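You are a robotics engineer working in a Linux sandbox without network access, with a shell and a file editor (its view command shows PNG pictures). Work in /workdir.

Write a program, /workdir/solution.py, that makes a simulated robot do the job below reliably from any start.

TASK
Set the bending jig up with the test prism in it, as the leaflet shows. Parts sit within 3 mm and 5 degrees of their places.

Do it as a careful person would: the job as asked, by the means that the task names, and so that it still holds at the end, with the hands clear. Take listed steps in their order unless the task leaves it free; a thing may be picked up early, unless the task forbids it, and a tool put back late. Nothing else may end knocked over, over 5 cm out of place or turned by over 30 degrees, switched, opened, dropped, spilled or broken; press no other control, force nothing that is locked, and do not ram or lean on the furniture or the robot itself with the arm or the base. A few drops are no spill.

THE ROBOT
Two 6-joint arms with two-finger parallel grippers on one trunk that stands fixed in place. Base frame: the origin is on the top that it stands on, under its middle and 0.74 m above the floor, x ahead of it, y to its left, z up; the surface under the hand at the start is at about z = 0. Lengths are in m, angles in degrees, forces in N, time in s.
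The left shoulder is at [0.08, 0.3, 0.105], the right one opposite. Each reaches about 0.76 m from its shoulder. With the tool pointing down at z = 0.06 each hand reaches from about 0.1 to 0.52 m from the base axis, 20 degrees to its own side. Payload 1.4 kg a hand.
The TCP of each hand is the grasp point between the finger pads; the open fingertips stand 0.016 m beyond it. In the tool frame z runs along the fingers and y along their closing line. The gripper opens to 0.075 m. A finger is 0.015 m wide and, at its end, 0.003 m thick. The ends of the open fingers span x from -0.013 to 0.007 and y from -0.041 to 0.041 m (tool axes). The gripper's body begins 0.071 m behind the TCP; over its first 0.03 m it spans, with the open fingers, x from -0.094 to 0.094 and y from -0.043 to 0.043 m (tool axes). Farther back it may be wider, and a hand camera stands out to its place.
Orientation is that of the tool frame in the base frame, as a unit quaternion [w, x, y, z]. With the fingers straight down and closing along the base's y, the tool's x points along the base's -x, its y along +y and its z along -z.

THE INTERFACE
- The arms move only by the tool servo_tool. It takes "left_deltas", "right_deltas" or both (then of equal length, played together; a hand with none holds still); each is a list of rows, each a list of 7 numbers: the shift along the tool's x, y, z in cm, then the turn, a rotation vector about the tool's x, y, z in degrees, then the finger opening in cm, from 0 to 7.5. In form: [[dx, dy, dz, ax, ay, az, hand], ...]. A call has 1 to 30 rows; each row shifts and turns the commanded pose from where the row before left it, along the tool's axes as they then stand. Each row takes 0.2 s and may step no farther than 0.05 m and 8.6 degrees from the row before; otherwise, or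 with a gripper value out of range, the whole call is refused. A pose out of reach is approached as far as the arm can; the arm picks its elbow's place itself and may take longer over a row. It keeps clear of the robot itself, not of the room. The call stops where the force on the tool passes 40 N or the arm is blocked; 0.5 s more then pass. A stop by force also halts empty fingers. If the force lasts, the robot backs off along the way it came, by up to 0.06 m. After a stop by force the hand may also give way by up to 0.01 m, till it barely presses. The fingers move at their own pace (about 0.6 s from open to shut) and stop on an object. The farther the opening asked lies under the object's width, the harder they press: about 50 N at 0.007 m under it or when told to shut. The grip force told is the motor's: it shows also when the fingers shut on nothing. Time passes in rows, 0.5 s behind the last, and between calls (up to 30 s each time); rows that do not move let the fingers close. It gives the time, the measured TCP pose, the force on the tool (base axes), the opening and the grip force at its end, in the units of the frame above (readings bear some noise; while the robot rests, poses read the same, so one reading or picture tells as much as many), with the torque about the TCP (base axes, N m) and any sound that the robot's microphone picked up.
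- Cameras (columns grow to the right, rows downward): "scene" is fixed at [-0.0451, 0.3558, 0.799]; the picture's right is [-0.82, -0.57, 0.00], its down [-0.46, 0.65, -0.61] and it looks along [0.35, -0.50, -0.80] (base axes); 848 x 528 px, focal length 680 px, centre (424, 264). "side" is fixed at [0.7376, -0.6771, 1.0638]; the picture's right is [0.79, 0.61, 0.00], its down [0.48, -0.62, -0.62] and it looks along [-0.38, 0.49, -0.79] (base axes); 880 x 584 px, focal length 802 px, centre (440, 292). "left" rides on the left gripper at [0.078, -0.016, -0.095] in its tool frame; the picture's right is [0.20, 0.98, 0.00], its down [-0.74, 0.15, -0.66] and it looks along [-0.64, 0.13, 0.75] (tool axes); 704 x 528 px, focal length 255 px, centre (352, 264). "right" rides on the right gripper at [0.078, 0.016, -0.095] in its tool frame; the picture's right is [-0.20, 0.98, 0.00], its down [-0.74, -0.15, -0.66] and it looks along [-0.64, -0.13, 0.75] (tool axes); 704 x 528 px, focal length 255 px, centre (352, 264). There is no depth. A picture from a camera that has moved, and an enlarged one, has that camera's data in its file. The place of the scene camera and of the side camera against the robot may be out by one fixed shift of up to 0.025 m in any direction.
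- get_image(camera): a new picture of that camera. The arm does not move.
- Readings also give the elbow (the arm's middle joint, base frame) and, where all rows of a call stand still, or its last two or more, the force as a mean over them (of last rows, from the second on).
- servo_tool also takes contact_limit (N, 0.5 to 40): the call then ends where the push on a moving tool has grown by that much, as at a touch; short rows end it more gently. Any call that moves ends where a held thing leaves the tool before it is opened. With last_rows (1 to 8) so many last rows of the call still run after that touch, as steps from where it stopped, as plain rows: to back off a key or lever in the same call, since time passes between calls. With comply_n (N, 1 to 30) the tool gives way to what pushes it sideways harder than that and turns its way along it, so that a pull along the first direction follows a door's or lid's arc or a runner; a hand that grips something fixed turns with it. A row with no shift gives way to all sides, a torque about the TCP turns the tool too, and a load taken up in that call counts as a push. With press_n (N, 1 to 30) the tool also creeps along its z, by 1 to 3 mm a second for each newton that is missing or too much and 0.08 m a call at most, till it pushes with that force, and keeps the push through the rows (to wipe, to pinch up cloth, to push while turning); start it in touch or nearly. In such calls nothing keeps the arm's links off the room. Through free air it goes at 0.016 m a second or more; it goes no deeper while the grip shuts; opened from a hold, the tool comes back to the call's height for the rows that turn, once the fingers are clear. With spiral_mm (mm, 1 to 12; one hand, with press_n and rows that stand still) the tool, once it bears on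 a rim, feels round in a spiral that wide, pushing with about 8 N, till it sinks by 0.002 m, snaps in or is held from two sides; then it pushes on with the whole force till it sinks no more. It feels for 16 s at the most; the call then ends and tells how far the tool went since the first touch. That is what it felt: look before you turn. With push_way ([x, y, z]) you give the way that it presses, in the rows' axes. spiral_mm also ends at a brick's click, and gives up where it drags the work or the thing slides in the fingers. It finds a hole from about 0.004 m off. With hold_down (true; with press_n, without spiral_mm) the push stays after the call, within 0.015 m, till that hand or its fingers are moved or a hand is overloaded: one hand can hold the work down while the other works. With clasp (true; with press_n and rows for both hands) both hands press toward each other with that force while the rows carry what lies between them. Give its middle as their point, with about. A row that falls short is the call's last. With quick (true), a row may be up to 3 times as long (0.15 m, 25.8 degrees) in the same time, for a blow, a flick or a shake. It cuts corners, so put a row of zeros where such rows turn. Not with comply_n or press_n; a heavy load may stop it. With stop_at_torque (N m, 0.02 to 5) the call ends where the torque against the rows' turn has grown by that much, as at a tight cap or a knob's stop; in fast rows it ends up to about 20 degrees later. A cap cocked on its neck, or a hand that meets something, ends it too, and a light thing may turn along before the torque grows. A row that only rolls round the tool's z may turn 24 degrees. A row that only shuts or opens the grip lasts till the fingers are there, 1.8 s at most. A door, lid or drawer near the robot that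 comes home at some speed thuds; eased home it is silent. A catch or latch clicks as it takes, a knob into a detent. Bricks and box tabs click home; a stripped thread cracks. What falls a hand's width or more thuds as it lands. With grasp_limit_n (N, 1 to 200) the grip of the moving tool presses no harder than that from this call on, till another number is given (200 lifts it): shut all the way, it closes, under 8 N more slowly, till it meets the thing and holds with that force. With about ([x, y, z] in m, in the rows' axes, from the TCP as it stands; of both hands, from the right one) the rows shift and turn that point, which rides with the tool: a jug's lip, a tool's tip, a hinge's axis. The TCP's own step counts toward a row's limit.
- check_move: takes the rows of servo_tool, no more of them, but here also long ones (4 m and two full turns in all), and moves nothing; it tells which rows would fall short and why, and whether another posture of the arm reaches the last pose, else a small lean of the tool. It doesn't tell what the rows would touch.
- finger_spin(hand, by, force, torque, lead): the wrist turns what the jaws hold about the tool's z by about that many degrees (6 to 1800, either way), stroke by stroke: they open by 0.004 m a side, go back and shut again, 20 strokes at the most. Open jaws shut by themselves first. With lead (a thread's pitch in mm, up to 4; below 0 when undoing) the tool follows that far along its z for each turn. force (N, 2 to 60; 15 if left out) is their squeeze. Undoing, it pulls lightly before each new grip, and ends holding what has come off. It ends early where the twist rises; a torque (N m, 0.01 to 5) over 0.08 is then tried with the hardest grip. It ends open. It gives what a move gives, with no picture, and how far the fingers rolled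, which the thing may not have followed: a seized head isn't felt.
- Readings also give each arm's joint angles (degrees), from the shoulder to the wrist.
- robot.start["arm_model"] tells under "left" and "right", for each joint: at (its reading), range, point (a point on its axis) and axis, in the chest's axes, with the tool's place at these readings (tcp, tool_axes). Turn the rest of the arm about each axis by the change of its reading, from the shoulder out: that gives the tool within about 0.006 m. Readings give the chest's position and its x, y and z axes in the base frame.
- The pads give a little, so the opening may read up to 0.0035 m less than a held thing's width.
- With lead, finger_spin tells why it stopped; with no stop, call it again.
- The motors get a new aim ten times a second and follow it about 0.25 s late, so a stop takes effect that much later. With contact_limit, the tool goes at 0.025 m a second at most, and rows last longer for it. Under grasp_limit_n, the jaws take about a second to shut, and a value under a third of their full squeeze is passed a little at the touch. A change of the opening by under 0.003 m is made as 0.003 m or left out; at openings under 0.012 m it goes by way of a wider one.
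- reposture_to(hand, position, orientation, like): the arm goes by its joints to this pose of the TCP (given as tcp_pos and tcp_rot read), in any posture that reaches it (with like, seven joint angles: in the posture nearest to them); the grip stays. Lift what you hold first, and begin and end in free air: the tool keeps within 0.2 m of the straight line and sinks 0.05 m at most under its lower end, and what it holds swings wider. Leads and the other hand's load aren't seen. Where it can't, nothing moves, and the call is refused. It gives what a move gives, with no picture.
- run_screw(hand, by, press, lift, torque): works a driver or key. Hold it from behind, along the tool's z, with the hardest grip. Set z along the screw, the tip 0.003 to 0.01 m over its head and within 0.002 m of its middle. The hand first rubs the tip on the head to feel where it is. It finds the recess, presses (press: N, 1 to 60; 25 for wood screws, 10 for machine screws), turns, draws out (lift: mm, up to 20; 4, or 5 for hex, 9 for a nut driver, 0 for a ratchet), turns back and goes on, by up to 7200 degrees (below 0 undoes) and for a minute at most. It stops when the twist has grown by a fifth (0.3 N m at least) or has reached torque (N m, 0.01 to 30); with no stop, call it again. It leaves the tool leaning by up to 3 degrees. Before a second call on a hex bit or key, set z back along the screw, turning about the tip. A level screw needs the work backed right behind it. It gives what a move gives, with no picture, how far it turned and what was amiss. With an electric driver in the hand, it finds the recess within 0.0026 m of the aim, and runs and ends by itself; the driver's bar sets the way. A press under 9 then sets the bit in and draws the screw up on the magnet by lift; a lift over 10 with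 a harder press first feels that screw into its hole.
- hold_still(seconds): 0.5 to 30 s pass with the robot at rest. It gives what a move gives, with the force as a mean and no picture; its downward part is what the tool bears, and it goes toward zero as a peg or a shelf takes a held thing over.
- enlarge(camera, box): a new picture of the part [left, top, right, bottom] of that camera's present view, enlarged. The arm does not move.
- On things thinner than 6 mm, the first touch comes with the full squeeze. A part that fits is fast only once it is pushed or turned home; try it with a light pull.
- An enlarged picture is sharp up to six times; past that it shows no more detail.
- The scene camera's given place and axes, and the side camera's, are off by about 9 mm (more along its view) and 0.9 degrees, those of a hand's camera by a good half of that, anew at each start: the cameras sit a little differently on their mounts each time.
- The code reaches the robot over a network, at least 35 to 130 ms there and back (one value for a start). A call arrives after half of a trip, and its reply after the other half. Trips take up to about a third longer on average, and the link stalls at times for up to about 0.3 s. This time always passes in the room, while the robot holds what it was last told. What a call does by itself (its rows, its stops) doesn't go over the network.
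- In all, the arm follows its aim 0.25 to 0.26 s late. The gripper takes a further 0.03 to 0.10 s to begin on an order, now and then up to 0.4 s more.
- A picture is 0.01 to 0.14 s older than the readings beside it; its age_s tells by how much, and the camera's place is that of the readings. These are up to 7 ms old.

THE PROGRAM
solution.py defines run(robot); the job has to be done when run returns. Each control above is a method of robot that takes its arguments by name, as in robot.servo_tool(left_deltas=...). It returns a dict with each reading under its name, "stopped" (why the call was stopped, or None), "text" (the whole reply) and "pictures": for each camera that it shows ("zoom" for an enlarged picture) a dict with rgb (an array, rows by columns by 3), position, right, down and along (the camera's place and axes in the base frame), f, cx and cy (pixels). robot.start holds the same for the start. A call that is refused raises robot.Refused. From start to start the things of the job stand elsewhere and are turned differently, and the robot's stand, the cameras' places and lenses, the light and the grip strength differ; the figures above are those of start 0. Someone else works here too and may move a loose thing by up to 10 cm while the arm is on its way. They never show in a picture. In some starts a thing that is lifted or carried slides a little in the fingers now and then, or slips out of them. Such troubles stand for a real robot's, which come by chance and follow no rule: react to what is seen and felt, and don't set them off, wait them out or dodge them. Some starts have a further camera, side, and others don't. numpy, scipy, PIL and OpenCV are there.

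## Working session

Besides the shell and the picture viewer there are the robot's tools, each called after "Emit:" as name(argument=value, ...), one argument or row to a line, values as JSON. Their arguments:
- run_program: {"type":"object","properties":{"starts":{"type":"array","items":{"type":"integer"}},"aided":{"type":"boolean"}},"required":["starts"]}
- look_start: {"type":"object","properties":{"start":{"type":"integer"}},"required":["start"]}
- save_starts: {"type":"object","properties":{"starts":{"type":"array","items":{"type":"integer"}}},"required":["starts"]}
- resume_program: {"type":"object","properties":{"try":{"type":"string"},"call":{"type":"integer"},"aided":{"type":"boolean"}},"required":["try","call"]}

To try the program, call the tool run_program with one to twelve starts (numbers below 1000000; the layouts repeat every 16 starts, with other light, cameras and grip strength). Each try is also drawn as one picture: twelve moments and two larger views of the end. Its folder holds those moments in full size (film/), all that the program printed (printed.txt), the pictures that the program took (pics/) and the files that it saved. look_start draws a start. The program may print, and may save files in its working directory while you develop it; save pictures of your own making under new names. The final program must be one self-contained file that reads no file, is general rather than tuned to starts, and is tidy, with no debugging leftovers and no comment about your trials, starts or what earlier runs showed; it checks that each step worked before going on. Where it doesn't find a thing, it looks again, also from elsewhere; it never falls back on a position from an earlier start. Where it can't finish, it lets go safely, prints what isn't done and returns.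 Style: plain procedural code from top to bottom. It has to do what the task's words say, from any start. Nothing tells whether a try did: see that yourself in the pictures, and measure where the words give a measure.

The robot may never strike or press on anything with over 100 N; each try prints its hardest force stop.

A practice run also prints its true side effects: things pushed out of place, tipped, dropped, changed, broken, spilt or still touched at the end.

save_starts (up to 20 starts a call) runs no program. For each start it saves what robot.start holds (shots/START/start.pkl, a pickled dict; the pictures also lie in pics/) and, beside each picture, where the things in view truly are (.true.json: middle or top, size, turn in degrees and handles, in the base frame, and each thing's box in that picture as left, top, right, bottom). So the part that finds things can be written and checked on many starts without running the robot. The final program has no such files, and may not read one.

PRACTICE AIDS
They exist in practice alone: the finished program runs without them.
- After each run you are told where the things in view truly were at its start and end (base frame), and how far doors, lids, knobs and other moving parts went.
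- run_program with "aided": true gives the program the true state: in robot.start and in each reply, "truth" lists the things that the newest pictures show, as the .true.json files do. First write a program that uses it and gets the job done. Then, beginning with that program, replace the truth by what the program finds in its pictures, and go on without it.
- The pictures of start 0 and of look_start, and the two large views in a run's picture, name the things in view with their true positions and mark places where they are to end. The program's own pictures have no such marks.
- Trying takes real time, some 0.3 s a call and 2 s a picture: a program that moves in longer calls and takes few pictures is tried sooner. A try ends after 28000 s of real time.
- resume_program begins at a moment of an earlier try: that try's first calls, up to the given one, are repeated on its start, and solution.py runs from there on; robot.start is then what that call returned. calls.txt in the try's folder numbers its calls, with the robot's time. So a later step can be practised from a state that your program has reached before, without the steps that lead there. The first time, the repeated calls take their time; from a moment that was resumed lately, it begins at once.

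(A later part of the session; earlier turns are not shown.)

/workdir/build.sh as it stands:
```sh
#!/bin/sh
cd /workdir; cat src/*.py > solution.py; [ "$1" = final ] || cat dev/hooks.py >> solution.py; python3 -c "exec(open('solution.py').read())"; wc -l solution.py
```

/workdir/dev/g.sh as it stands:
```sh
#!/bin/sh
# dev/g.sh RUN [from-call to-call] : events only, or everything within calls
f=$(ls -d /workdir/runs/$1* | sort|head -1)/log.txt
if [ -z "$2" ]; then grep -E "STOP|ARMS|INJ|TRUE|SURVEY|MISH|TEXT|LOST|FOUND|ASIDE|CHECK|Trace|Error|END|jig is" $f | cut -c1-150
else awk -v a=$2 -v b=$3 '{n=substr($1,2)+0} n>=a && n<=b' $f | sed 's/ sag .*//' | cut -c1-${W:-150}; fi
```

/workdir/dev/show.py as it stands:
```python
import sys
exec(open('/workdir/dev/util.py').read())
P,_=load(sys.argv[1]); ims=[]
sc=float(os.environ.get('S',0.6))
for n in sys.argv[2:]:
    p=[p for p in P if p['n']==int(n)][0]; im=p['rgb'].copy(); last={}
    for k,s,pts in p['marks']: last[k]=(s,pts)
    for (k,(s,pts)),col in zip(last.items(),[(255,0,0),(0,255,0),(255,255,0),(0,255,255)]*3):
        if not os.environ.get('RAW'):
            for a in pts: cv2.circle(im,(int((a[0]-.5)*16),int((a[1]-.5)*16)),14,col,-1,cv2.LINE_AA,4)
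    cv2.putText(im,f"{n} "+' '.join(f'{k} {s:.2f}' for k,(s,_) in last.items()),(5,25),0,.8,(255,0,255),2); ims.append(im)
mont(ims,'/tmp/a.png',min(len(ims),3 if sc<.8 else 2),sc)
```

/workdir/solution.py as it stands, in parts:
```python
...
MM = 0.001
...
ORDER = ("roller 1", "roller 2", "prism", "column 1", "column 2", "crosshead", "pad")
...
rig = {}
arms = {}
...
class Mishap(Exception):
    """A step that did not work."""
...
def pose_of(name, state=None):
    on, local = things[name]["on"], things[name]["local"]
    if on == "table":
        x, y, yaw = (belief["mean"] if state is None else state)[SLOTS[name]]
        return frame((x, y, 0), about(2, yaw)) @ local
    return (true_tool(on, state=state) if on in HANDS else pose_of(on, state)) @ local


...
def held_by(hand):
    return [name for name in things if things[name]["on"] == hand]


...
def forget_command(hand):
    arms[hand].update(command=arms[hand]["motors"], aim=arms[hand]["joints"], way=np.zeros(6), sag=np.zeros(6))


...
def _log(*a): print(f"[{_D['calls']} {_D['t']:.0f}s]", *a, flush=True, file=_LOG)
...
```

```bash
cd /workdir; W=130 dev/g.sh 025_start168 1 105 | grep -vE "cand|fit .* base|rss" | grep -E "PLAN|ASIDE|fingers|FOUND|MISH|fit|shift" | head -70; grep -E "fit .*crosshead" runs/025_start168/log.txt | awk '{print $4}' | uniq | tr '\n' ' '
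```

```text
[7 425s]   fit #1 left f255 board s=0.72 sh=1.00 chi=1 [ 0.2  0.3 -0.3] [-0.1 -0.2  0.2]
[7 425s]   fit #1 left f255 board s=0.72 sh=1.00 chi=0 [ 0.9  0.9 -0.9] [ 0.  -0.3  0.2]
[7 425s]   fit #1 left f255 crosshead s=0.53 sh=0.84 chi=3 [-2.7 -0.8 -2.1] [9.5 0.8 0.4]
[7 425s]   fit #1 left f255 crosshead s=0.41 sh=0.90 chi=1 [ 1.8  1.7 -1.2] [-6.5 -0.7  0.2]
[7 425s]   fit #1 left f255 crosshead s=0.61 sh=0.60 chi=0 [ 1.1  0.4 -0.6] [ 0.8 -0.2  0.2]
[7 425s]   fit #1 left f255 crosshead s=0.57 sh=0.93 chi=4 [ 4.3  4.4 -1.3] [9.6 0.8 2.9]
[7 425s]   fit #1 left f255 crosshead s=0.55 sh=0.47 chi=0 [1.7 0.3 0.6] [-2.7  0.4 -1.8]
[11 447s]   fit #3 scene f1377 crosshead s=0.84 sh=1.00 chi=0 [-1.6 -0.8  1.3] [-0.1  1.9 -0.1]
[11 447s]   fit #3 scene f1377 crosshead s=0.84 sh=1.00 chi=0 [-1.6 -0.8  1.3] [-0.2  1.9 -0.2]
[11 447s] FOUND crosshead table [380. 276.  16.] z [ 0.34 -0.94  0.  ] # 3
[11 447s] PLAN crosshead None
[11 447s] PLAN crosshead None
[11 447s] PLAN crosshead None
[11 447s] PLAN crosshead ('left', 8.44, [-7, 18, 106, 50, -5, -27], [-1.0, 20.0, 11.0], 52)
[14 462s]   fit #4 left f434 crosshead s=0.82 sh=1.00 chi=1 [-0.3  0.9 -0.4] [-0.  -0.1  0. ]
[14 462s]   fit #4 left f434 crosshead s=0.81 sh=1.00 chi=0 [-0.3  1.  -0.4] [-0.1 -0.1 -0. ]
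[16 466s]   shift l z=28 err [ 0.2  0.1 -0.4] 0.4 F [ 1. -0.  4.] w=51.9
[17 466s]   fit #5 left f392 crosshead s=0.82 sh=1.00 chi=0 [-0.4  0.1 -0. ] [-0.1 -0.  -0.1]
[17 466s]   fit #5 left f392 crosshead s=0.82 sh=1.00 chi=0 [-0.4  0.1 -0. ] [-0.1 -0.  -0.1]
[18 467s]   shift l z=27 err [-0.6  0.2 -0.3] 0.5 F [ 1. -1.  1.] w=51.9
[19 469s]   fingers left 0 38.6 57.9
[20 472s]   shift l z=87 err [-2.9  0.6 -9.6] 1.4 F [-1. -0. -6.] w=38.6
[21 472s]   fit #6 left f416 crosshead s=0.82 sh=0.90 chi=0 [-0.  -0.1  0. ] [ 0.1 -0.1  0.2]
[21 472s]   fit #6 left f416 crosshead s=0.82 sh=0.90 chi=0 [-0.  -0.1  0. ] [ 0.1 -0.1  0.2]
[21 472s] ASIDE crosshead [305. 270.  16.]
[23 481s]   fit #7 left f414 crosshead s=0.84 sh=0.89 chi=0 [0.  0.1 0.1] [-0.1 -0.1  0.2]
[23 481s]   fit #7 left f414 crosshead s=0.83 sh=0.89 chi=0 [0.  0.1 0.1] [-0.1 -0.1  0.2]
[24 484s]   shift l z=81 err [ 1.  -0.9  2.6] 0.4 F [ 0. -1. -0.] w=38.6
[25 485s]   shift l z=76 err [ 0.4 -0.6  0.3] 0.4 F [ 1. -0. -0.] w=38.6
[26 486s]   shift l z=66 err [-0.6 -0.4  0.2] 0.4 F [-0. -1. -0.] w=38.6
[27 488s]   shift l z=57 err [ 0.1 -0.3 -1. ] 0.4 F [ 0. -0. -1.] w=38.6
[28 489s]   shift l z=47 err [ 0.2 -0.3  0.7] 0.4 F [-0. -1. -0.] w=38.6
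[29 491s]   shift l z=38 err [ 0.6 -0.4  0.9] 0.4 F [-0. -0.  0.] w=38.6
[30 492s]   shift l z=29 err [ 0.  -0.3  1.3] 0.4 F [-0. -1. -1.] w=38.6
[31 493s]   shift l z=21 err [ 0.8 -0.5  6.7] 0.4 F [ 0. -2.  6.] w=38.4
[32 494s]   shift l z=19 err [ 0.4 -0.4  8.2] 0.5 F [ 1. -1. 10.] w=38.4
[33 496s]   fingers left 51 51.4 0.1
[34 498s]   shift l z=51 err [ 3.9 -1.2  2.9] 1.4 F [ 0.  0. -2.] w=51.4
[35 498s]   fit #8 left f404 crosshead s=0.83 sh=1.00 chi=1 [ 0.6  0.8 -0. ] [-0.1 -0.6  0. ]
[35 498s]   fit #8 left f404 crosshead s=0.83 sh=1.00 chi=0 [ 0.6  0.9 -0. ] [-0.2 -0.5 -0. ]
[35 498s] PLAN crosshead None
[35 498s] PLAN crosshead None
[35 498s] PLAN crosshead None
[35 498s] PLAN crosshead ('right', 3.84, [69, 43, 75, 19, 5, 6], [-32.0, 0.0, 34.0], 35)
[41 527s]   fit #9 right f482 crosshead s=0.87 sh=1.00 chi=1 [1.7 0.2 0.2] [ 0.1 -0.1  0. ]
[41 527s]   fit #9 right f482 crosshead s=0.87 sh=1.00 chi=0 [1.7 0.2 0.2] [ 0.1 -0.  -0. ]
[47 540s]   shift r z=18 err [-1.7  0.1 -0.9] 0.2 F [1. 1. 2.] w=35.1
[48 540s]   fit #10 right f537 crosshead s=0.86 sh=0.82 chi=0 [ 0.8  0.4 -0.5] [ 0.1 -0.  -0. ]
[48 540s]   fit #10 right f537 crosshead s=0.86 sh=0.82 chi=0 [ 0.8  0.4 -0.5] [ 0.1 -0.  -0. ]
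[49 542s]   shift r z=54 err [ -2.1  -1.6 -11.7] 0.8 F [ 2.  2. -4.] w=35.1
[51 547s]   shift r z=20 err [ 3.2 10.  19.1] 3.3 F [ 0. -0.  6.] w=35.1
[52 547s]   fit #11 right f468 crosshead s=0.40 sh=0.95 chi=2 [ 1.2  1.1 -1.3] [ 0.1 -0.2  0.2]
[52 547s]   fit #11 right f468 crosshead s=0.85 sh=0.94 chi=10 [-1.4 -0.7 -9.8] [ 0.   0.3 -0. ]
[53 549s]   shift r z=56 err [-0.3 -0.7 -8.7] 0.8 F [ 1. -2. -3.] w=35.1
[55 553s]   shift r z=21 err [-1.8  0.3  0.3] 0.1 F [0. 0. 2.] w=35.1
[56 553s]   fit #12 right f530 crosshead s=0.86 sh=0.85 chi=7 [ 1.   0.5 -3. ] [ 0.1 -0.1  0.1]
[56 553s]   fit #12 right f530 crosshead s=0.86 sh=0.85 chi=1 [ 1.   0.5 -3.1] [-0.  -0.1  0.1]
[57 554s]   shift r z=20 err [-1.9  0.3  0.1] 0.1 F [ 0. -0.  2.] w=35.1
[58 555s]   fingers right 0 27.3 57.7
[59 558s]   shift r z=80 err [ -5.1 -11.9 -31.2] 5.2 F [ 0. -2. -6.] w=27.3
[60 558s]   fit #13 right f569 crosshead s=0.85 sh=0.81 chi=1 [ 0.1  1.  -0.3] [-0.2 -0.4 -0. ]
[60 558s]   fit #13 right f569 crosshead s=0.85 sh=0.81 chi=1 [ 0.1  1.  -0.3] [-0.2 -0.4 -0. ]
[60 558s] ASIDE crosshead [170. -45.   0.]
[63 572s]   fit #14 right f569 crosshead s=0.88 sh=0.80 chi=2 [-0.  -0.9 -3.5] [-2.2  0.   0.1]
[63 572s]   fit #14 right f569 crosshead s=0.88 sh=0.80 chi=0 [-0.  -0.9 -3.5] [-2.2  0.   0.1]
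[64 575s]   shift r z=94 err [ 2.6 -0.2 -2.3] 2.3 F [-0.  0. -1.] w=27.1
[65 577s]   shift r z=82 err [ 2.1 -0.5 -2.9] 2.2 F [ 0.  1. -2.] w=27.1
[66 578s]   shift r z=70 err [ 2.2 -0.5 -2.9] 2.2 F [-1.  1. -1.] w=27.1
[67 580s]   shift r z=57 err [ 2.5 -0.2  0.2] 2.3 F [1. 1. 2.] w=27.1
[68 581s]   shift r z=48 err [-0.7  0.9  7.6] 1.4 F [1. 3. 3.] w=27.1
#1 #3 #4 #5 #6 #7 #8 #9 #10 #11 #12 #13 #14 #15 #16 #17 #18 #19 #20 #21 #22 #23 #28 #29 #30 #31 
```

```bash
cd /workdir; W=150 dev/g.sh 025_start168 41 75 | grep -vE "cand|fit|rss" | head -50; grep -E "^\[(4[1-9]|5[0-9]|6[0-3]) .*(swing|shift)" runs/025_start168/log.txt | sed 's/.*sag//' | tr '\n' ' '; S=0.7 python3 dev/show.py 025_start168 10 11 12 13 14 15
```

```text
[42 529s]   swing r z=55 err [-1.4 -0.2 -0.2] 0.2 F [0. 0. 2.] w=35.1
[43 532s]   swing r z=55 err [1.8 0.6 0.6] 0.1 F [ 0. -1.  1.] w=35.1
[44 534s]   swing r z=55 err [-1.8 -0.6  0.4] 0.3 F [0. 2. 3.] w=35.1
[45 536s]   swing r z=55 err [ 1.3 -0.5 -0.6] 0.2 F [ 2. -0.  2.] w=35.1
[46 539s]   swing r z=55 err [ 0.2 -0.9  2. ] 0.2 F [1. 2. 4.] w=35.1
[47 540s]   shift r z=18 err [-1.7  0.1 -0.9] 0.2 F [1. 1. 2.] w=35.1
[49 542s]   shift r z=54 err [ -2.1  -1.6 -11.7] 0.8 F [ 2.  2. -4.] w=35.1
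[50 545s]   swing r z=55 err [ 0.8 -0.2  0.6] 0.0 F [1. 1. 3.] w=35.1
[51 547s]   shift r z=20 err [ 3.2 10.  19.1] 3.3 F [ 0. -0.  6.] w=35.1
[53 549s]   shift r z=56 err [-0.3 -0.7 -8.7] 0.8 F [ 1. -2. -3.] w=35.1
[54 551s]   swing r z=55 err [-1.2  0.1 -0.7] 0.2 F [ 0. -1.  2.] w=35.1
[55 553s]   shift r z=21 err [-1.8  0.3  0.3] 0.1 F [0. 0. 2.] w=35.1
[57 554s]   shift r z=20 err [-1.9  0.3  0.1] 0.1 F [ 0. -0.  2.] w=35.1
[58 555s]   fingers right 0 27.3 57.7
[59 558s]   shift r z=80 err [ -5.1 -11.9 -31.2] 5.2 F [ 0. -2. -6.] w=27.3
[60 558s] ASIDE crosshead [170. -45.   0.]
[62 572s]   swing r z=109 err [ 5.9  2.2 -5.6] 5.0 F [ 2.  0. -1.] w=27.1
[64 575s]   shift r z=94 err [ 2.6 -0.2 -2.3] 2.3 F [-0.  0. -1.] w=27.1
[65 577s]   shift r z=82 err [ 2.1 -0.5 -2.9] 2.2 F [ 0.  1. -2.] w=27.1
[66 578s]   shift r z=70 err [ 2.2 -0.5 -2.9] 2.2 F [-1.  1. -1.] w=27.1
[67 580s]   shift r z=57 err [ 2.5 -0.2  0.2] 2.3 F [1. 1. 2.] w=27.1
[68 581s]   shift r z=48 err [-0.7  0.9  7.6] 1.4 F [1. 3. 3.] w=27.1
[69 583s]   fingers right 41 41.2 0.0
[70 584s]   shift r z=73 err [-0.4  1.3  2.3] 1.2 F [ 1.  0. -2.] w=41.2
[71 584s] PLAN crosshead ('right', 2.0, [70, -20, 150, 10, 5, 7], [45, 41, 58, 41, -9, -10], [12.0, 0.0, 25.0], 56)
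[73 596s]   swing r z=73 err [-0.9 -1.1 -0.5] 2.0 F [ 2. -0.  1.] w=56.1
[75 599s]   swing r z=63 err [-2.   0.8  0.5] 0.4 F [ 2. -3.  1.] w=56.1
 [-0.5 -0.1  0.3 -0.1 -0.3  0.2]  [-0.4 -0.2  0.6 -0.2 -0.3  0.2]  [-0.5 -0.   0.3 -0.1 -0.4  0.2]  [-0.5 -0.1  0.4 -0.2 -0.3  0.3]  [-0.5  0.   0.4 -0.3 -0.3  0.3]  [-0.5  0.   0.4 -0.3 -0.3  0.3]  [-0.5  0.   0.4 -0.3 -0.3  0.3]  [-0.4  0.   0.5 -0.3 -0.3  0.3]  [-0.4  0.   0.5 -0.3 -0.3  0.3]  [-0.4  0.   0.5 -0.3 -0.3  0.3]  [-0.5 -0.   0.5 -0.4 -0.2  0.3]  [-0.5 -0.   0.5 -0.4 -0.2  0.3]  [-0.5 -0.   0.5 -0.4 -0.2  0.3]  [-0.5 -0.   0.5 -0.4 -0.2  0.3]  [-0.9 -0.5 -0.6  1.1 -2.1 -0.7] 
```

View /tmp/a.png

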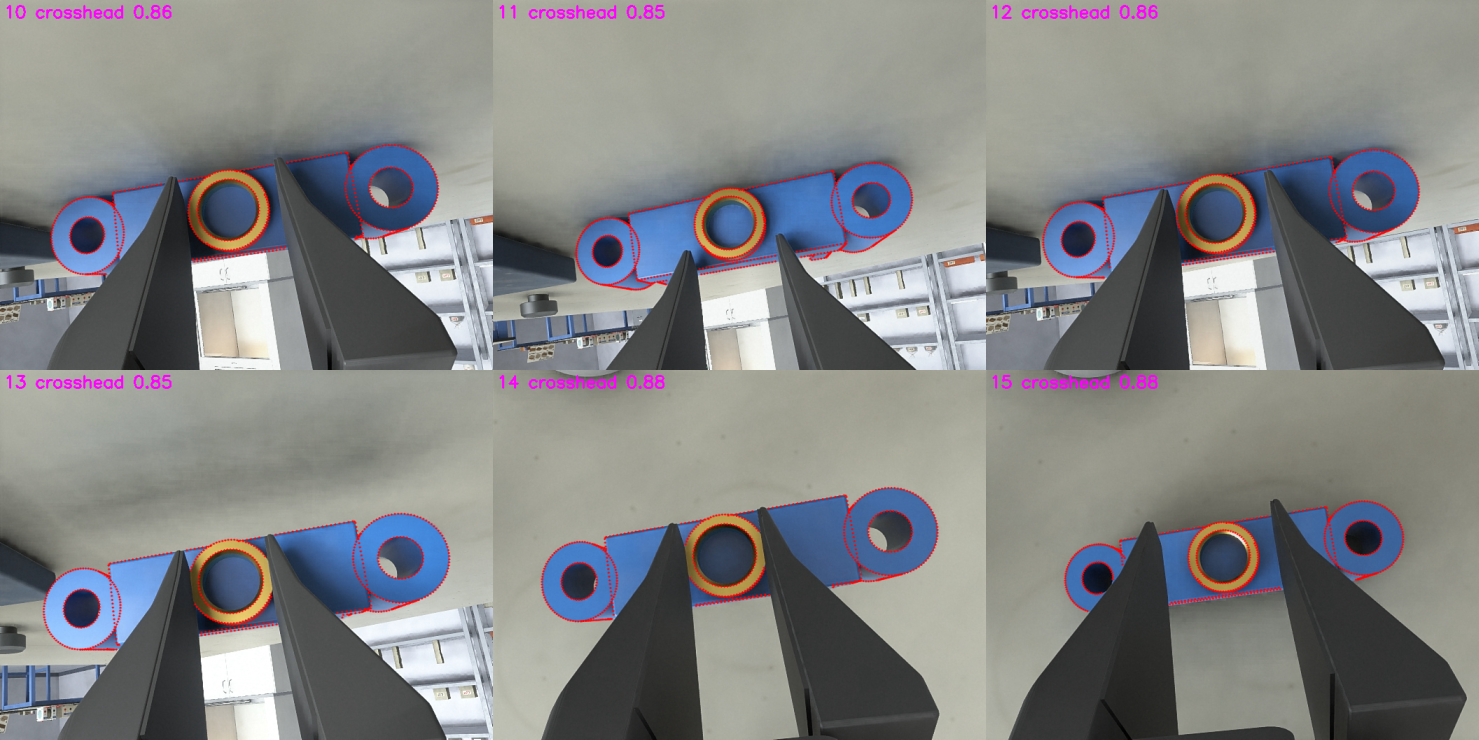

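```bash
cd /workdir; for f in runs/019_*/log.txt runs/02[1-4]_*/log.txt; do if grep -q "STOPPED.*held thing left" $f; then echo -n "$(dirname $f | cut -c6-) "; awk '/  fingers .* 0 /{g=$2} /STOPPED.*held thing left/{printf "grasp %s drop %s ", g, $2; s=1} s==1&&/LOST/{printf "%s | ", substr($0,index($0,"LOST")); s=2} s==2&&/FOUND/{print substr($0,index($0,"FOUND")); s=0} END{print ""}' $f | grep -v '^$'; fi; done; grep -l "has slid" runs/019_*/log.txt runs/02[1-4]_*/log.txt | wc -l; ls -d runs/019_* runs/02[1-4]_* | wc -l; cat dev/drop.py
```

```text
019_start110 grasp 146s] drop 148s] LOST roller 2 [ 370. -353.   51.] | FOUND roller 2 board [ 369. -352.   21.] z [-0.97 -0.25 -0.02] # 24
grasp 336s] drop 343s] LOST column 2 [ 302. -229.  121.] | FOUND column 2 board [ 299. -230.   64.] z [0.01 0.01 1.  ] # 52
019_start111 grasp 202s] drop 208s] LOST prism [425. 138.  79.] | FOUND prism table [412. 131.  20.] z [0. 0. 1.] # 32
022_start134 grasp 280s] drop 286s] LOST column 1 [ 384. -193.  126.] | FOUND column 1 board [ 385. -195.   61.] z [-0.04 -0.01  1.  ] # 38
024_start145 grasp 237s] drop 244s] LOST prism [376. 276. 101.] | FOUND prism table [362. 302.  20.] z [0. 0. 1.] # 31
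024_start150 grasp 393s] drop 396s] LOST crosshead [183.  47.  62.] | FOUND crosshead table [182.  53.   0.] z [0. 0. 1.] # 53
024_start168 grasp 406s] drop 416s] LOST crosshead [368. 276.  96.] | FOUND crosshead table [380. 276.  16.] z [ 0.34 -0.94  0.  ] # 61
4
54


# ======== injected drops
_rng = np.random.default_rng(int(_time.time() * 1000) % 100000)
_todo = {"roller 1": 1, "roller 2": 1, "column 1": 1, "column 2": 1, "prism": 1, "crosshead": 1, "pad": 1}
_take = take
_NAMES = {"roller": "support roller", "column": "guide column", "prism": "test prism", "crosshead": "crosshead", "pad": "pressure pad"}
def take(name):
    _take(name)
    hand = things[name]["on"]
    if hand in HANDS and _todo.get(name):
        _todo[name] -= 1
        a = _rng.uniform(0, 6.28); r = _rng.uniform(3, 12) * MM
        swing_through(hand, [lifted(hand, frame((r * np.cos(a), r * np.sin(a), 0)) @ true_tool(hand), _rng.uniform(3, 20) * MM)])
        _log("INJECT", name, (pose_of(name)[:3, 3] / MM).round())
        set_fingers(hand, min(75, arms[hand]["grip"] + 5)); set_fingers(hand, 0)
        for c in [hand] + fixed_cameras():
            r = rig["robot"].get_image(camera=c)
            hit = [t for t in r.get("truth") or [] if t["name"] == _NAMES[kind(name)]]
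            if len(hit) >= 1 + (kind(name) in RODS): break
        _log("TRUE", [((np.array(t["centre"]) / MM).round().astype(int).tolist(), t["yaw"], t["tilt"]) for t in hit])
        raise Mishap("injected drop")
```

```bash
cd /workdir; cat > dev/drop2.py <<'E'


# ======== injected drops on the way
import os as _os
_rng = np.random.default_rng([int(_time.time() * 1000) % 100000, _os.getpid()])
_todo = {n: int(_rng.uniform(6, 40)) for n in _rng.choice(_POOL, _COUNT, replace=False)}
_follow = follow
def follow(hand, path):
    import sys
    name = next(iter(held_by(hand)), None)
    if name in _todo and arms[hand]["opening"] == 0 and sys._getframe(2).f_code.co_name in ("take", "travel"):
        k = _todo[name]
        if k < len(path):
            del _todo[name]
            robot = rig["robot"]; grip = arms[hand]["grip"]
            class R:
                def __getattr__(s, n): return getattr(robot, n)
                def servo_tool(s, **kw):
                    rows = kw[hand + "_deltas"]
                    if len(rows) < 30 or k + 3 == 30:
                        for row in rows[-3:]: row[6] = min(75, grip + 6) / 10
                    return robot.servo_tool(**kw)
            rig["robot"] = R()
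            try: _follow(hand, path[:k + 3])
            finally: rig["robot"] = robot
            arms[hand]["opening"] = min(75, grip + 6); _follow(hand, [arms[hand]["aim"]] * 2)
            _log("INJECT", name, (pose_of(name)[:3, 3] / MM).round())
            arms[hand]["opening"] = 0; _follow(hand, [arms[hand]["aim"]] * 3)
            forget_command(hand)
            raise Mishap("injected drop of " + name)
        _todo[name] -= len(path)
    return _follow(hand, path)
E
cat > dev/inj.sh <<'E'
#!/bin/sh
# dev/inj.sh COUNT [pool] : builds a solution with injected drops
cd /workdir; ./build.sh; echo "_COUNT = $1; _POOL = ${2:-ORDER}" >> solution.py; cat dev/drop2.py >> solution.py
E
chmod +x dev/inj.sh; dev/inj.sh 3; rm -rf dev/src_026; cp -r src dev/src_026
```

```text
1945 solution.py
```

Emit:
run_program(
  starts=[0,1,2,3,4,5,7,8,10,13],
)

```text
start 0: the program ran to its end; ended at 439 s after 197 calls; force stops 0; side effects: none; picture: runs/026_start0/film.png
truly, at the start (base frame, m): bending jig base middle [0.227, -0.064, 0.026], turned 105.0 degrees; support roller middle [0.241, -0.365, 0.021], turned -124.0 degrees; guide column middle [0.257, -0.279, 0.063], turned -124.0 degrees; support roller middle [0.21, -0.41, 0.021], turned -124.0 degrees; guide column middle [0.315, -0.318, 0.063], turned -124.0 degrees; test prism middle [0.389, 0.035, 0.02], turned 74.0 degrees; crosshead middle [0.493, 0.097, 0.019], turned 174.0 degrees; pressure pad middle [0.205, 0.231, 0.011], turned 174.0 degrees; jig parts board middle [0.252, -0.348, 0.016], turned -124.0 degrees; leaflet middle [0.676, -0.071, 0.133], turned -91.0 degrees
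truly, at the end (base frame, m): bending jig base middle [0.227, -0.064, 0.026], turned 105.0 degrees; support roller middle [0.215, -0.015, 0.035], turned -76.0 degrees; guide column middle [0.171, -0.079, 0.073], turned -66.0 degrees; support roller middle [0.239, -0.113, 0.035], turned -76.0 degrees; guide column middle [0.283, -0.05, 0.073], turned -75.0 degrees; test prism middle [0.226, -0.065, 0.06], turned 104.0 degrees; crosshead middle [0.227, -0.064, 0.099], turned 105.0 degrees; pressure pad middle [0.227, -0.064, 0.122], turned 86.0 degrees; jig parts board middle [0.252, -0.348, 0.016], turned -124.0 degrees
The jig is set up.

start 1: the program ran to its end; ended at 1164 s after 371 calls; force stops 0; side effects: none; picture: runs/026_start1/film.png
truly, at the start (base frame, m): bending jig base middle [0.342, -0.003, 0.026], turned 30.0 degrees; support roller middle [0.425, -0.31, 0.021], turned -114.0 degrees; guide column middle [0.426, -0.223, 0.063], turned -114.0 degrees; support roller middle [0.403, -0.361, 0.021], turned -114.0 degrees; guide column middle [0.49, -0.251, 0.063], turned -114.0 degrees; test prism middle [0.356, 0.369, 0.02], turned 127.0 degrees; crosshead middle [0.503, 0.256, 0.019], turned 177.0 degrees; pressure pad middle [0.15, 0.08, 0.011], turned 132.0 degrees; jig parts board middle [0.434, -0.292, 0.016], turned -114.0 degrees; leaflet middle [0.694, -0.032, 0.133], turned -88.0 degrees
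truly, at the end (base frame, m): bending jig base middle [0.342, -0.003, 0.026], turned 30.0 degrees; guide column middle [0.371, -0.053, 0.073], turned -91.0 degrees; support roller middle [0.299, -0.027, 0.035], turned 30.0 degrees; guide column middle [0.314, 0.047, 0.073], turned -60.0 degrees; test prism middle [0.342, -0.002, 0.06], turned -150.0 degrees; crosshead middle [0.343, -0.003, 0.099], turned 30.0 degrees; pressure pad middle [0.343, -0.002, 0.122], turned 103.0 degrees
Trying again, as the left arm was stopped: stopped in row 13 (left hand): the held thing left the tool; the commanded pose is now the measured one.
Trying again, as the left arm was stopped: stopped in row 9 (left hand): the held thing left the tool; the commanded pose is now the measured one.
Trying again, as no hand can take the crosshead where it seems to lie.
Trying again, as no hand can take the crosshead where it seems to lie.
Trying again, as the crosshead is not where it should be.
Trying again, as the crosshead can't be found.
Trying again, as the right arm was stopped: stopped in row 3 (right hand): the held thing left the tool; the commanded pose is now the measured one.
Trying again, as the pad is not where it should be.
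The jig is set up.

start 2: the program ran to its end; ended at 439 s after 196 calls; force stops 0; side effects: none; picture: runs/026_start2/film.png
truly, at the start (base frame, m): bending jig base middle [0.345, 0.016, 0.026], turned -21.0 degrees; support roller middle [0.49, -0.319, 0.021], turned -92.0 degrees; guide column middle [0.458, -0.238, 0.063], turned -92.0 degrees; support roller middle [0.488, -0.374, 0.021], turned -92.0 degrees; guide column middle [0.528, -0.241, 0.063], turned -92.0 degrees; test prism middle [0.342, 0.309, 0.02], turned 0.0 degrees; crosshead middle [0.4, 0.207, 0.019], turned 101.0 degrees; pressure pad middle [0.531, 0.28, 0.011], turned 21.0 degrees; jig parts board middle [0.491, -0.299, 0.016], turned -92.0 degrees; leaflet middle [0.7, -0.005, 0.133], turned -89.0 degrees
truly, at the end (base frame, m): bending jig base middle [0.345, 0.016, 0.026], turned -21.0 degrees; support roller middle [0.392, -0.001, 0.035], turned -21.0 degrees; guide column middle [0.324, -0.038, 0.073], turned -51.0 degrees; support roller middle [0.298, 0.034, 0.035], turned -21.0 degrees; guide column middle [0.366, 0.07, 0.073], turned -51.0 degrees; test prism middle [0.346, 0.016, 0.06], turned -21.0 degrees; crosshead middle [0.345, 0.016, 0.099], turned -21.0 degrees; pressure pad middle [0.345, 0.016, 0.122], turned -29.0 degrees
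The jig is set up.

start 3: the program ran to its end; ended at 523 s after 236 calls; force stops 0; side effects: none; picture: runs/026_start3/film.png
truly, at the start (base frame, m): bending jig base middle [0.323, -0.036, 0.026], turned -68.0 degrees; support roller middle [0.426, -0.378, 0.021], turned -102.0 degrees; guide column middle [0.408, -0.292, 0.063], turned -102.0 degrees; support roller middle [0.415, -0.432, 0.021], turned -102.0 degrees; guide column middle [0.477, -0.307, 0.063], turned -102.0 degrees; test prism middle [0.284, 0.299, 0.02], turned 31.0 degrees; crosshead middle [0.472, 0.345, 0.019], turned 119.0 degrees; pressure pad middle [0.582, 0.196, 0.011], turned 105.0 degrees; jig parts board middle [0.43, -0.358, 0.016], turned -102.0 degrees; leaflet middle [0.649, -0.137, 0.133], turned -95.0 degrees
truly, at the end (base frame, m): bending jig base middle [0.323, -0.036, 0.026], turned -68.0 degrees; support roller middle [0.303, 0.01, 0.035], turned -68.0 degrees; guide column middle [0.27, -0.058, 0.073], turned -48.0 degrees; support roller middle [0.341, -0.083, 0.035], turned -68.0 degrees; guide column middle [0.377, -0.014, 0.073], turned -58.0 degrees; test prism middle [0.325, -0.036, 0.06], turned -68.0 degrees; crosshead middle [0.324, -0.035, 0.099], turned 112.0 degrees; pressure pad middle [0.324, -0.035, 0.122], turned 69.0 degrees
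Trying again, as the crosshead is not where it should be.
The jig is set up.

start 4: the program ran to its end; ended at 612 s after 259 calls; force stops 0; side effects: none; picture: runs/026_start4/film.png
truly, at the start (base frame, m): bending jig base middle [0.49, 0.105, 0.026], turned -92.0 degrees; support roller middle [0.345, -0.3, 0.021], turned -80.0 degrees; guide column middle [0.297, -0.227, 0.063], turned -80.0 degrees; support roller middle [0.354, -0.354, 0.021], turned -80.0 degrees; guide column middle [0.366, -0.215, 0.063], turned -80.0 degrees; test prism middle [0.335, 0.127, 0.02], turned -103.0 degrees; crosshead middle [0.311, -0.048, 0.019], turned 159.0 degrees; pressure pad middle [0.299, 0.281, 0.011], turned 63.0 degrees; jig parts board middle [0.342, -0.28, 0.016], turned -80.0 degrees; leaflet middle [0.731, 0.001, 0.133], turned -88.0 degrees
truly, at the end (base frame, m): bending jig base middle [0.49, 0.105, 0.026], turned -92.0 degrees; support roller middle [0.492, 0.155, 0.035], turned -92.0 degrees; guide column middle [0.433, 0.107, 0.073], turned -52.0 degrees; support roller middle [0.489, 0.055, 0.035], turned -92.0 degrees; guide column middle [0.549, 0.103, 0.073], turned -32.0 degrees; test prism middle [0.49, 0.105, 0.06], turned 88.0 degrees; crosshead middle [0.491, 0.106, 0.099], turned -92.0 degrees; pressure pad middle [0.491, 0.106, 0.122], turned 74.0 degrees
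Trying again, as the fingers don't get to the column 1.
Trying again, as the pad is not where it should be.
The jig is set up.

start 5: the program ran to its end; ended at 424 s after 185 calls; force stops 0; side effects: none; picture: runs/026_start5/film.png
truly, at the start (base frame, m): bending jig base middle [0.245, -0.071, 0.026], turned 178.0 degrees; support roller middle [0.29, -0.402, 0.021], turned -76.0 degrees; guide column middle [0.237, -0.333, 0.063], turned -76.0 degrees; support roller middle [0.304, -0.456, 0.021], turned -76.0 degrees; guide column middle [0.305, -0.316, 0.063], turned -77.0 degrees; test prism middle [0.151, 0.121, 0.02], turned 117.0 degrees; crosshead middle [0.358, 0.154, 0.019], turned -115.0 degrees; pressure pad middle [0.435, 0.252, 0.011], turned 75.0 degrees; jig parts board middle [0.286, -0.383, 0.016], turned -76.0 degrees; leaflet middle [0.582, -0.169, 0.133], turned -78.0 degrees
truly, at the end (base frame, m): bending jig base middle [0.245, -0.071, 0.026], turned 178.0 degrees; support roller middle [0.294, -0.072, 0.035], turned -2.0 degrees; guide column middle [0.243, -0.129, 0.073], turned -10.0 degrees; support roller middle [0.195, -0.069, 0.035], turned -2.0 degrees; guide column middle [0.248, -0.013, 0.073], turned -13.0 degrees; test prism middle [0.245, -0.072, 0.06], turned -2.0 degrees; crosshead middle [0.246, -0.071, 0.099], turned 178.0 degrees; pressure pad middle [0.246, -0.071, 0.122], turned 14.0 degrees; jig parts board middle [0.286, -0.383, 0.016], turned -76.0 degrees
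The jig is set up.

start 7: the program ran to its end; ended at 446 s after 192 calls; force stops 0; side effects: none; picture: runs/026_start7/film.png
truly, at the start (base frame, m): bending jig base middle [0.208, -0.014, 0.026], turned 36.0 degrees; support roller middle [0.384, -0.299, 0.021], turned -84.0 degrees; guide column middle [0.342, -0.223, 0.063], turned -84.0 degrees; support roller middle [0.389, -0.354, 0.021], turned -84.0 degrees; guide column middle [0.411, -0.216, 0.063], turned -84.0 degrees; test prism middle [0.229, 0.361, 0.02], turned -5.0 degrees; crosshead middle [0.398, 0.261, 0.019], turned -42.0 degrees; pressure pad middle [0.356, 0.146, 0.011], turned 89.0 degrees; jig parts board middle [0.382, -0.279, 0.016], turned -84.0 degrees; leaflet middle [0.624, -0.059, 0.133], turned -101.0 degrees
truly, at the end (base frame, m): bending jig base middle [0.208, -0.014, 0.026], turned 36.0 degrees; support roller middle [0.248, 0.017, 0.035], turned 36.0 degrees; guide column middle [0.242, -0.061, 0.073], turned -44.0 degrees; support roller middle [0.167, -0.043, 0.035], turned 36.0 degrees; guide column middle [0.174, 0.033, 0.073], turned -24.0 degrees; test prism middle [0.209, -0.014, 0.06], turned -144.0 degrees; crosshead middle [0.208, -0.014, 0.099], turned -144.0 degrees; pressure pad middle [0.208, -0.013, 0.122], turned 53.0 degrees
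The jig is set up.

start 8: the program ran to its end; ended at 567 s after 252 calls; force stops 0; side effects: none; picture: runs/026_start8/film.png
truly, at the start (base frame, m): bending jig base middle [0.45, 0.119, 0.026], turned -33.0 degrees; support roller middle [0.292, -0.227, 0.021], turned -117.0 degrees; guide column middle [0.298, -0.139, 0.063], turned -117.0 degrees; support roller middle [0.267, -0.275, 0.021], turned -117.0 degrees; guide column middle [0.36, -0.172, 0.063], turned -117.0 degrees; test prism middle [0.146, 0.152, 0.02], turned -88.0 degrees; crosshead middle [0.395, 0.298, 0.019], turned 90.0 degrees; pressure pad middle [0.577, 0.281, 0.011], turned 78.0 degrees; jig parts board middle [0.301, -0.209, 0.016], turned -117.0 degrees; leaflet middle [0.696, -0.001, 0.133], turned -89.0 degrees
truly, at the end (base frame, m): bending jig base middle [0.45, 0.119, 0.026], turned -33.0 degrees; support roller middle [0.492, 0.092, 0.035], turned -33.0 degrees; guide column middle [0.419, 0.072, 0.073], turned -105.0 degrees; support roller middle [0.409, 0.147, 0.035], turned -33.0 degrees; guide column middle [0.483, 0.169, 0.073], turned -75.0 degrees; test prism middle [0.45, 0.12, 0.06], turned -33.0 degrees; crosshead middle [0.451, 0.122, 0.099], turned 147.0 degrees; pressure pad middle [0.452, 0.122, 0.122], turned 58.0 degrees
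The jig is set up.

start 10: the program ran to its end; ended at 435 s after 201 calls; force stops 0; side effects: none; picture: runs/026_start10/film.png
truly, at the start (base frame, m): bending jig base middle [0.398, -0.096, 0.026], turned 4.0 degrees; support roller middle [0.465, -0.377, 0.021], turned -65.0 degrees; guide column middle [0.399, -0.315, 0.063], turned -68.0 degrees; support roller middle [0.489, -0.426, 0.021], turned -65.0 degrees; guide column middle [0.463, -0.289, 0.063], turned -65.0 degrees; test prism middle [0.234, 0.153, 0.02], turned -141.0 degrees; crosshead middle [0.432, 0.108, 0.019], turned -88.0 degrees; pressure pad middle [0.569, 0.319, 0.011], turned 170.0 degrees; jig parts board middle [0.457, -0.358, 0.016], turned -65.0 degrees; leaflet middle [0.73, -0.08, 0.133], turned -90.0 degrees
truly, at the end (base frame, m): bending jig base middle [0.398, -0.096, 0.026], turned 4.0 degrees; support roller middle [0.447, -0.092, 0.035], turned 4.0 degrees; guide column middle [0.403, -0.154, 0.073], turned -45.0 degrees; support roller middle [0.348, -0.1, 0.035], turned 4.0 degrees; guide column middle [0.394, -0.039, 0.073], turned -26.0 degrees; test prism middle [0.398, -0.096, 0.06], turned -175.0 degrees; crosshead middle [0.399, -0.097, 0.099], turned -176.0 degrees; pressure pad middle [0.399, -0.097, 0.122], turned 107.0 degrees
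Trying again, as the fingers don't get to the crosshead.
The jig is set up.

start 13: the program ran to its end; ended at 458 s after 188 calls; force stops 0; side effects: none; picture: runs/026_start13/film.png
truly, at the start (base frame, m): bending jig base middle [0.215, 0.036, 0.026], turned -19.0 degrees; support roller middle [0.265, -0.259, 0.021], turned -105.0 degrees; guide column middle [0.252, -0.173, 0.063], turned -105.0 degrees; support roller middle [0.251, -0.312, 0.021], turned -105.0 degrees; guide column middle [0.32, -0.191, 0.063], turned -105.0 degrees; test prism middle [0.426, 0.283, 0.02], turned -179.0 degrees; crosshead middle [0.386, 0.051, 0.019], turned 167.0 degrees; pressure pad middle [0.462, 0.095, 0.011], turned 167.0 degrees; jig parts board middle [0.27, -0.24, 0.016], turned -105.0 degrees; leaflet middle [0.662, 0.115, 0.133], turned -79.0 degrees
truly, at the end (base frame, m): bending jig base middle [0.215, 0.036, 0.026], turned -19.0 degrees; support roller middle [0.262, 0.02, 0.035], turned -19.0 degrees; guide column middle [0.196, -0.019, 0.073], turned -70.0 degrees; support roller middle [0.168, 0.053, 0.035], turned -19.0 degrees; guide column middle [0.234, 0.091, 0.073], turned -59.0 degrees; test prism middle [0.215, 0.037, 0.06], turned 160.0 degrees; crosshead middle [0.215, 0.036, 0.099], turned 161.0 degrees; pressure pad middle [0.214, 0.036, 0.122], turned 93.0 degrees; jig parts board middle [0.27, -0.24, 0.016], turned -105.0 degrees
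Trying again, as the prism is not where it should be.
The jig is set up.
```

```bash
cd /workdir; dev/g.sh 026_start8 | grep CHECK; for f in runs/02[1346]_*/log.txt; do echo -n "$(dirname $f | cut -c6-) "; grep -E "CHECK (xh|crosshead)" $f | tail -2 | sed 's/.*CHECK//' | tr '\n' ' '; echo; done | cut -c1-130; ls runs/026_start8
```

```text
[53 132s] CHECK roller 1 [0.3 0.  0.1] 0.1
[74 172s] CHECK roller 2 [ 0.4  0.2 -0.1] 0.2
[116 262s] CHECK prism [-0.5  0.1  1.6] 0.4
[142 309s] CHECK column 1 [0.5 0.3 0.1] 0.1
[165 361s] CHECK column 2 [ 0.  -0.1 -0.1] 0.0
[222 490s] CHECK crosshead [-1.1  2.1  1.9] 0.5
[224 494s] CHECK crosshead [-1.3  1.4  1.3] 0.4
[250 556s] CHECK xh [ 0.6  3.2 -0.1] [-0.3  2.7 -0.8]
[250 556s] CHECK pad [ 0.4 -0.7  0.7] 0.6
021_start112 
021_start113  crosshead [ 0.1  0.5 -0. ] 0.4  xh [ 1.6  0.3 -0.2] [ 1.   0.  -0.9] 
021_start114 
021_start115  crosshead [-0.5 -0.9 -0.5] 0.3  xh [ 1.3  0.1 -0.2] [ 0.3 -0.3 -0.8] 
021_start116  crosshead [0.  0.4 0.1] 0.4  xh [-0.6  1.5  0.9] [-1.1 -0.3  1.2] 
021_start117  crosshead [ 1.6  0.6 -0.1] 0.2  xh [ 2.  -0.2  0.2] [ 1.3  0.5 -0.2] 
021_start118  crosshead [ 0.3  0.3 -0.3] 0.3  xh [ 1.2 -0.3 -0.1] [ 0.3 -0.1 -0.3] 
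021_start119  crosshead [ 0.5 -0.4  0.3] 0.2  xh [ 1.2 -1.2  0.1] [ 1.1 -0.2  0.6] 
021_start120  crosshead [-0.6  0.  -0.3] 0.3  xh [0.6 1.2 0. ] [-0.4  0.8 -0.6] 
021_start121  crosshead [ 0.3  0.7 -0.1] 0.2  xh [ 1.  -0.2  1.8] [0.2 0.4 1.1] 
021_start122  crosshead [ 0.5  0.1 -0.5] 0.0  xh [ 1.5  0.3 -0. ] [ 0.5  0.5 -0.7] 
021_start123  crosshead [-0.1  0.6 -0. ] 0.1  xh [ 0.1  2.1 -0.2] [-0.6  1.5 -0.7] 
023_start140  crosshead [0.  0.8 0.4] 0.2  xh [-0.1  0.4  0.1] [-0.  -0.  -0.5] 
023_start141  crosshead [-0.3 -0.2 -0.1] 0.2  xh [0.7 0.6 0.2] [ 0.   0.5 -0.1] 
023_start142  crosshead [-0.4  0.9  0.1] 0.4  xh [ 0.4 -1.1  0.3] [-0.2  0.8  0.7] 
023_start143  crosshead [0.9 0.5 1.2] 0.3  xh [ 1.5 -0.4 -0.7] [ 1.2 -0.7 -1.1] 
023_start144  crosshead [-0.4 -0.4 -0.4] 0.1  xh [0.8 1.2 0. ] [ 0.1  0.5 -0.7] 
023_start146  crosshead [0.3 1.3 0.6] 0.2  xh [ 1.5  0.4 -0.1] [ 1.   0.2 -0.8] 
023_start148  crosshead [-0.4  0.2  0. ] 0.2  xh [-1.3  0.7  0.9] [-1.  -0.1  0.8] 
023_start152 
024_start145  crosshead [ 0.8  0.1 -0. ] 0.3  xh [0.8 0.  0.2] [ 1.  -0.6 -0.4] 
024_start147  crosshead [-0.5 -0.8 -0.5] 0.3  xh [0.7 0.2 0.3] [ 0.  -0.3 -0.6] 
024_start149  crosshead [ 0.7  0.3 -0.1] 0.3  xh [ 2.  -0.7  0.1] [ 1.1 -0.3 -0.3] 
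024_start150  crosshead [0.3 0.6 0.4] 0.4  xh [ 1.2 -0.3  0.5] [0.3 0.3 0.4] 
024_start151  crosshead [ 0.7 -0.4  0.2] 0.2  xh [ 1.7 -1.2  0.7] [ 1.3 -0.4  0.6] 
024_start153  crosshead [0.5 1.7 1.9] 1.6  xh [ 2.4 -1.2  2.1] [ 1.1 -0.2  1.5] 
024_start154  crosshead [-0.1 -0.2 -0.1] 0.1  xh [0.8 0.7 1.2] [-0.1  1.5  0.4] 
024_start155  crosshead [-0.2  0.9 -0.2] 0.1  xh [-0.2  1.2 -0.3] [ 0.   0.6 -0.8] 
024_start164  crosshead [ 0.6  0.  -0.1] 0.0  xh [ 1.5 -0.8  0.2] [1.4 0.4 0.4] 
024_start168 
026_start0  crosshead [ 0.1 -0.7 -1.1] 0.1  xh [ 1.1  0.2 -0.1] [ 0.5 -0.3 -0.8] 
026_start1  crosshead [ 0.2 -0.2  0.4] 0.1  xh [ 1.6  0.2 -0.4] [ 0.6 -0.4 -1. ] 
026_start10  crosshead [0.6 0.5 0.6] 0.2  xh [ 1.7 -0.4  1.1] [0.8 0.1 0.5] 
026_start13  crosshead [-0.4 -0.4 -0.2] 0.1  xh [-0.6 -0.3 -0. ] [-0.6  0.2 -0.2] 
026_start2  crosshead [0.2 1.3 0.2] 0.1  xh [ 1.1  0.2 -0.4] [ 0.3  0.3 -0.7] 
026_start3  crosshead [-1.4  0.   0.1] 0.2  xh [0.4 1.5 0. ] [-0.5  0.7 -0.4] 
026_start4  crosshead [ 0.5 -0.3 -0.3] 0.1  xh [ 1.  -1.4  0. ] [ 1.1 -0.1  0. ] 
026_start5  crosshead [0.7 0.6 0.6] 0.3  xh [ 1.6 -0.2  0.8] [0.8 0.5 0.6] 
026_start7  crosshead [ 0.1  0.4 -0. ] 0.1  xh [0.6 0.2 0.4] [0.4 0.6 0.3] 
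026_start8  crosshead [-1.3  1.4  1.3] 0.4  xh [ 0.6  3.2 -0.1] [-0.3  2.7 -0.8] 
calls.txt
data.pkl
film
film.png
log.txt
pics
printed.txt
solution.py
```

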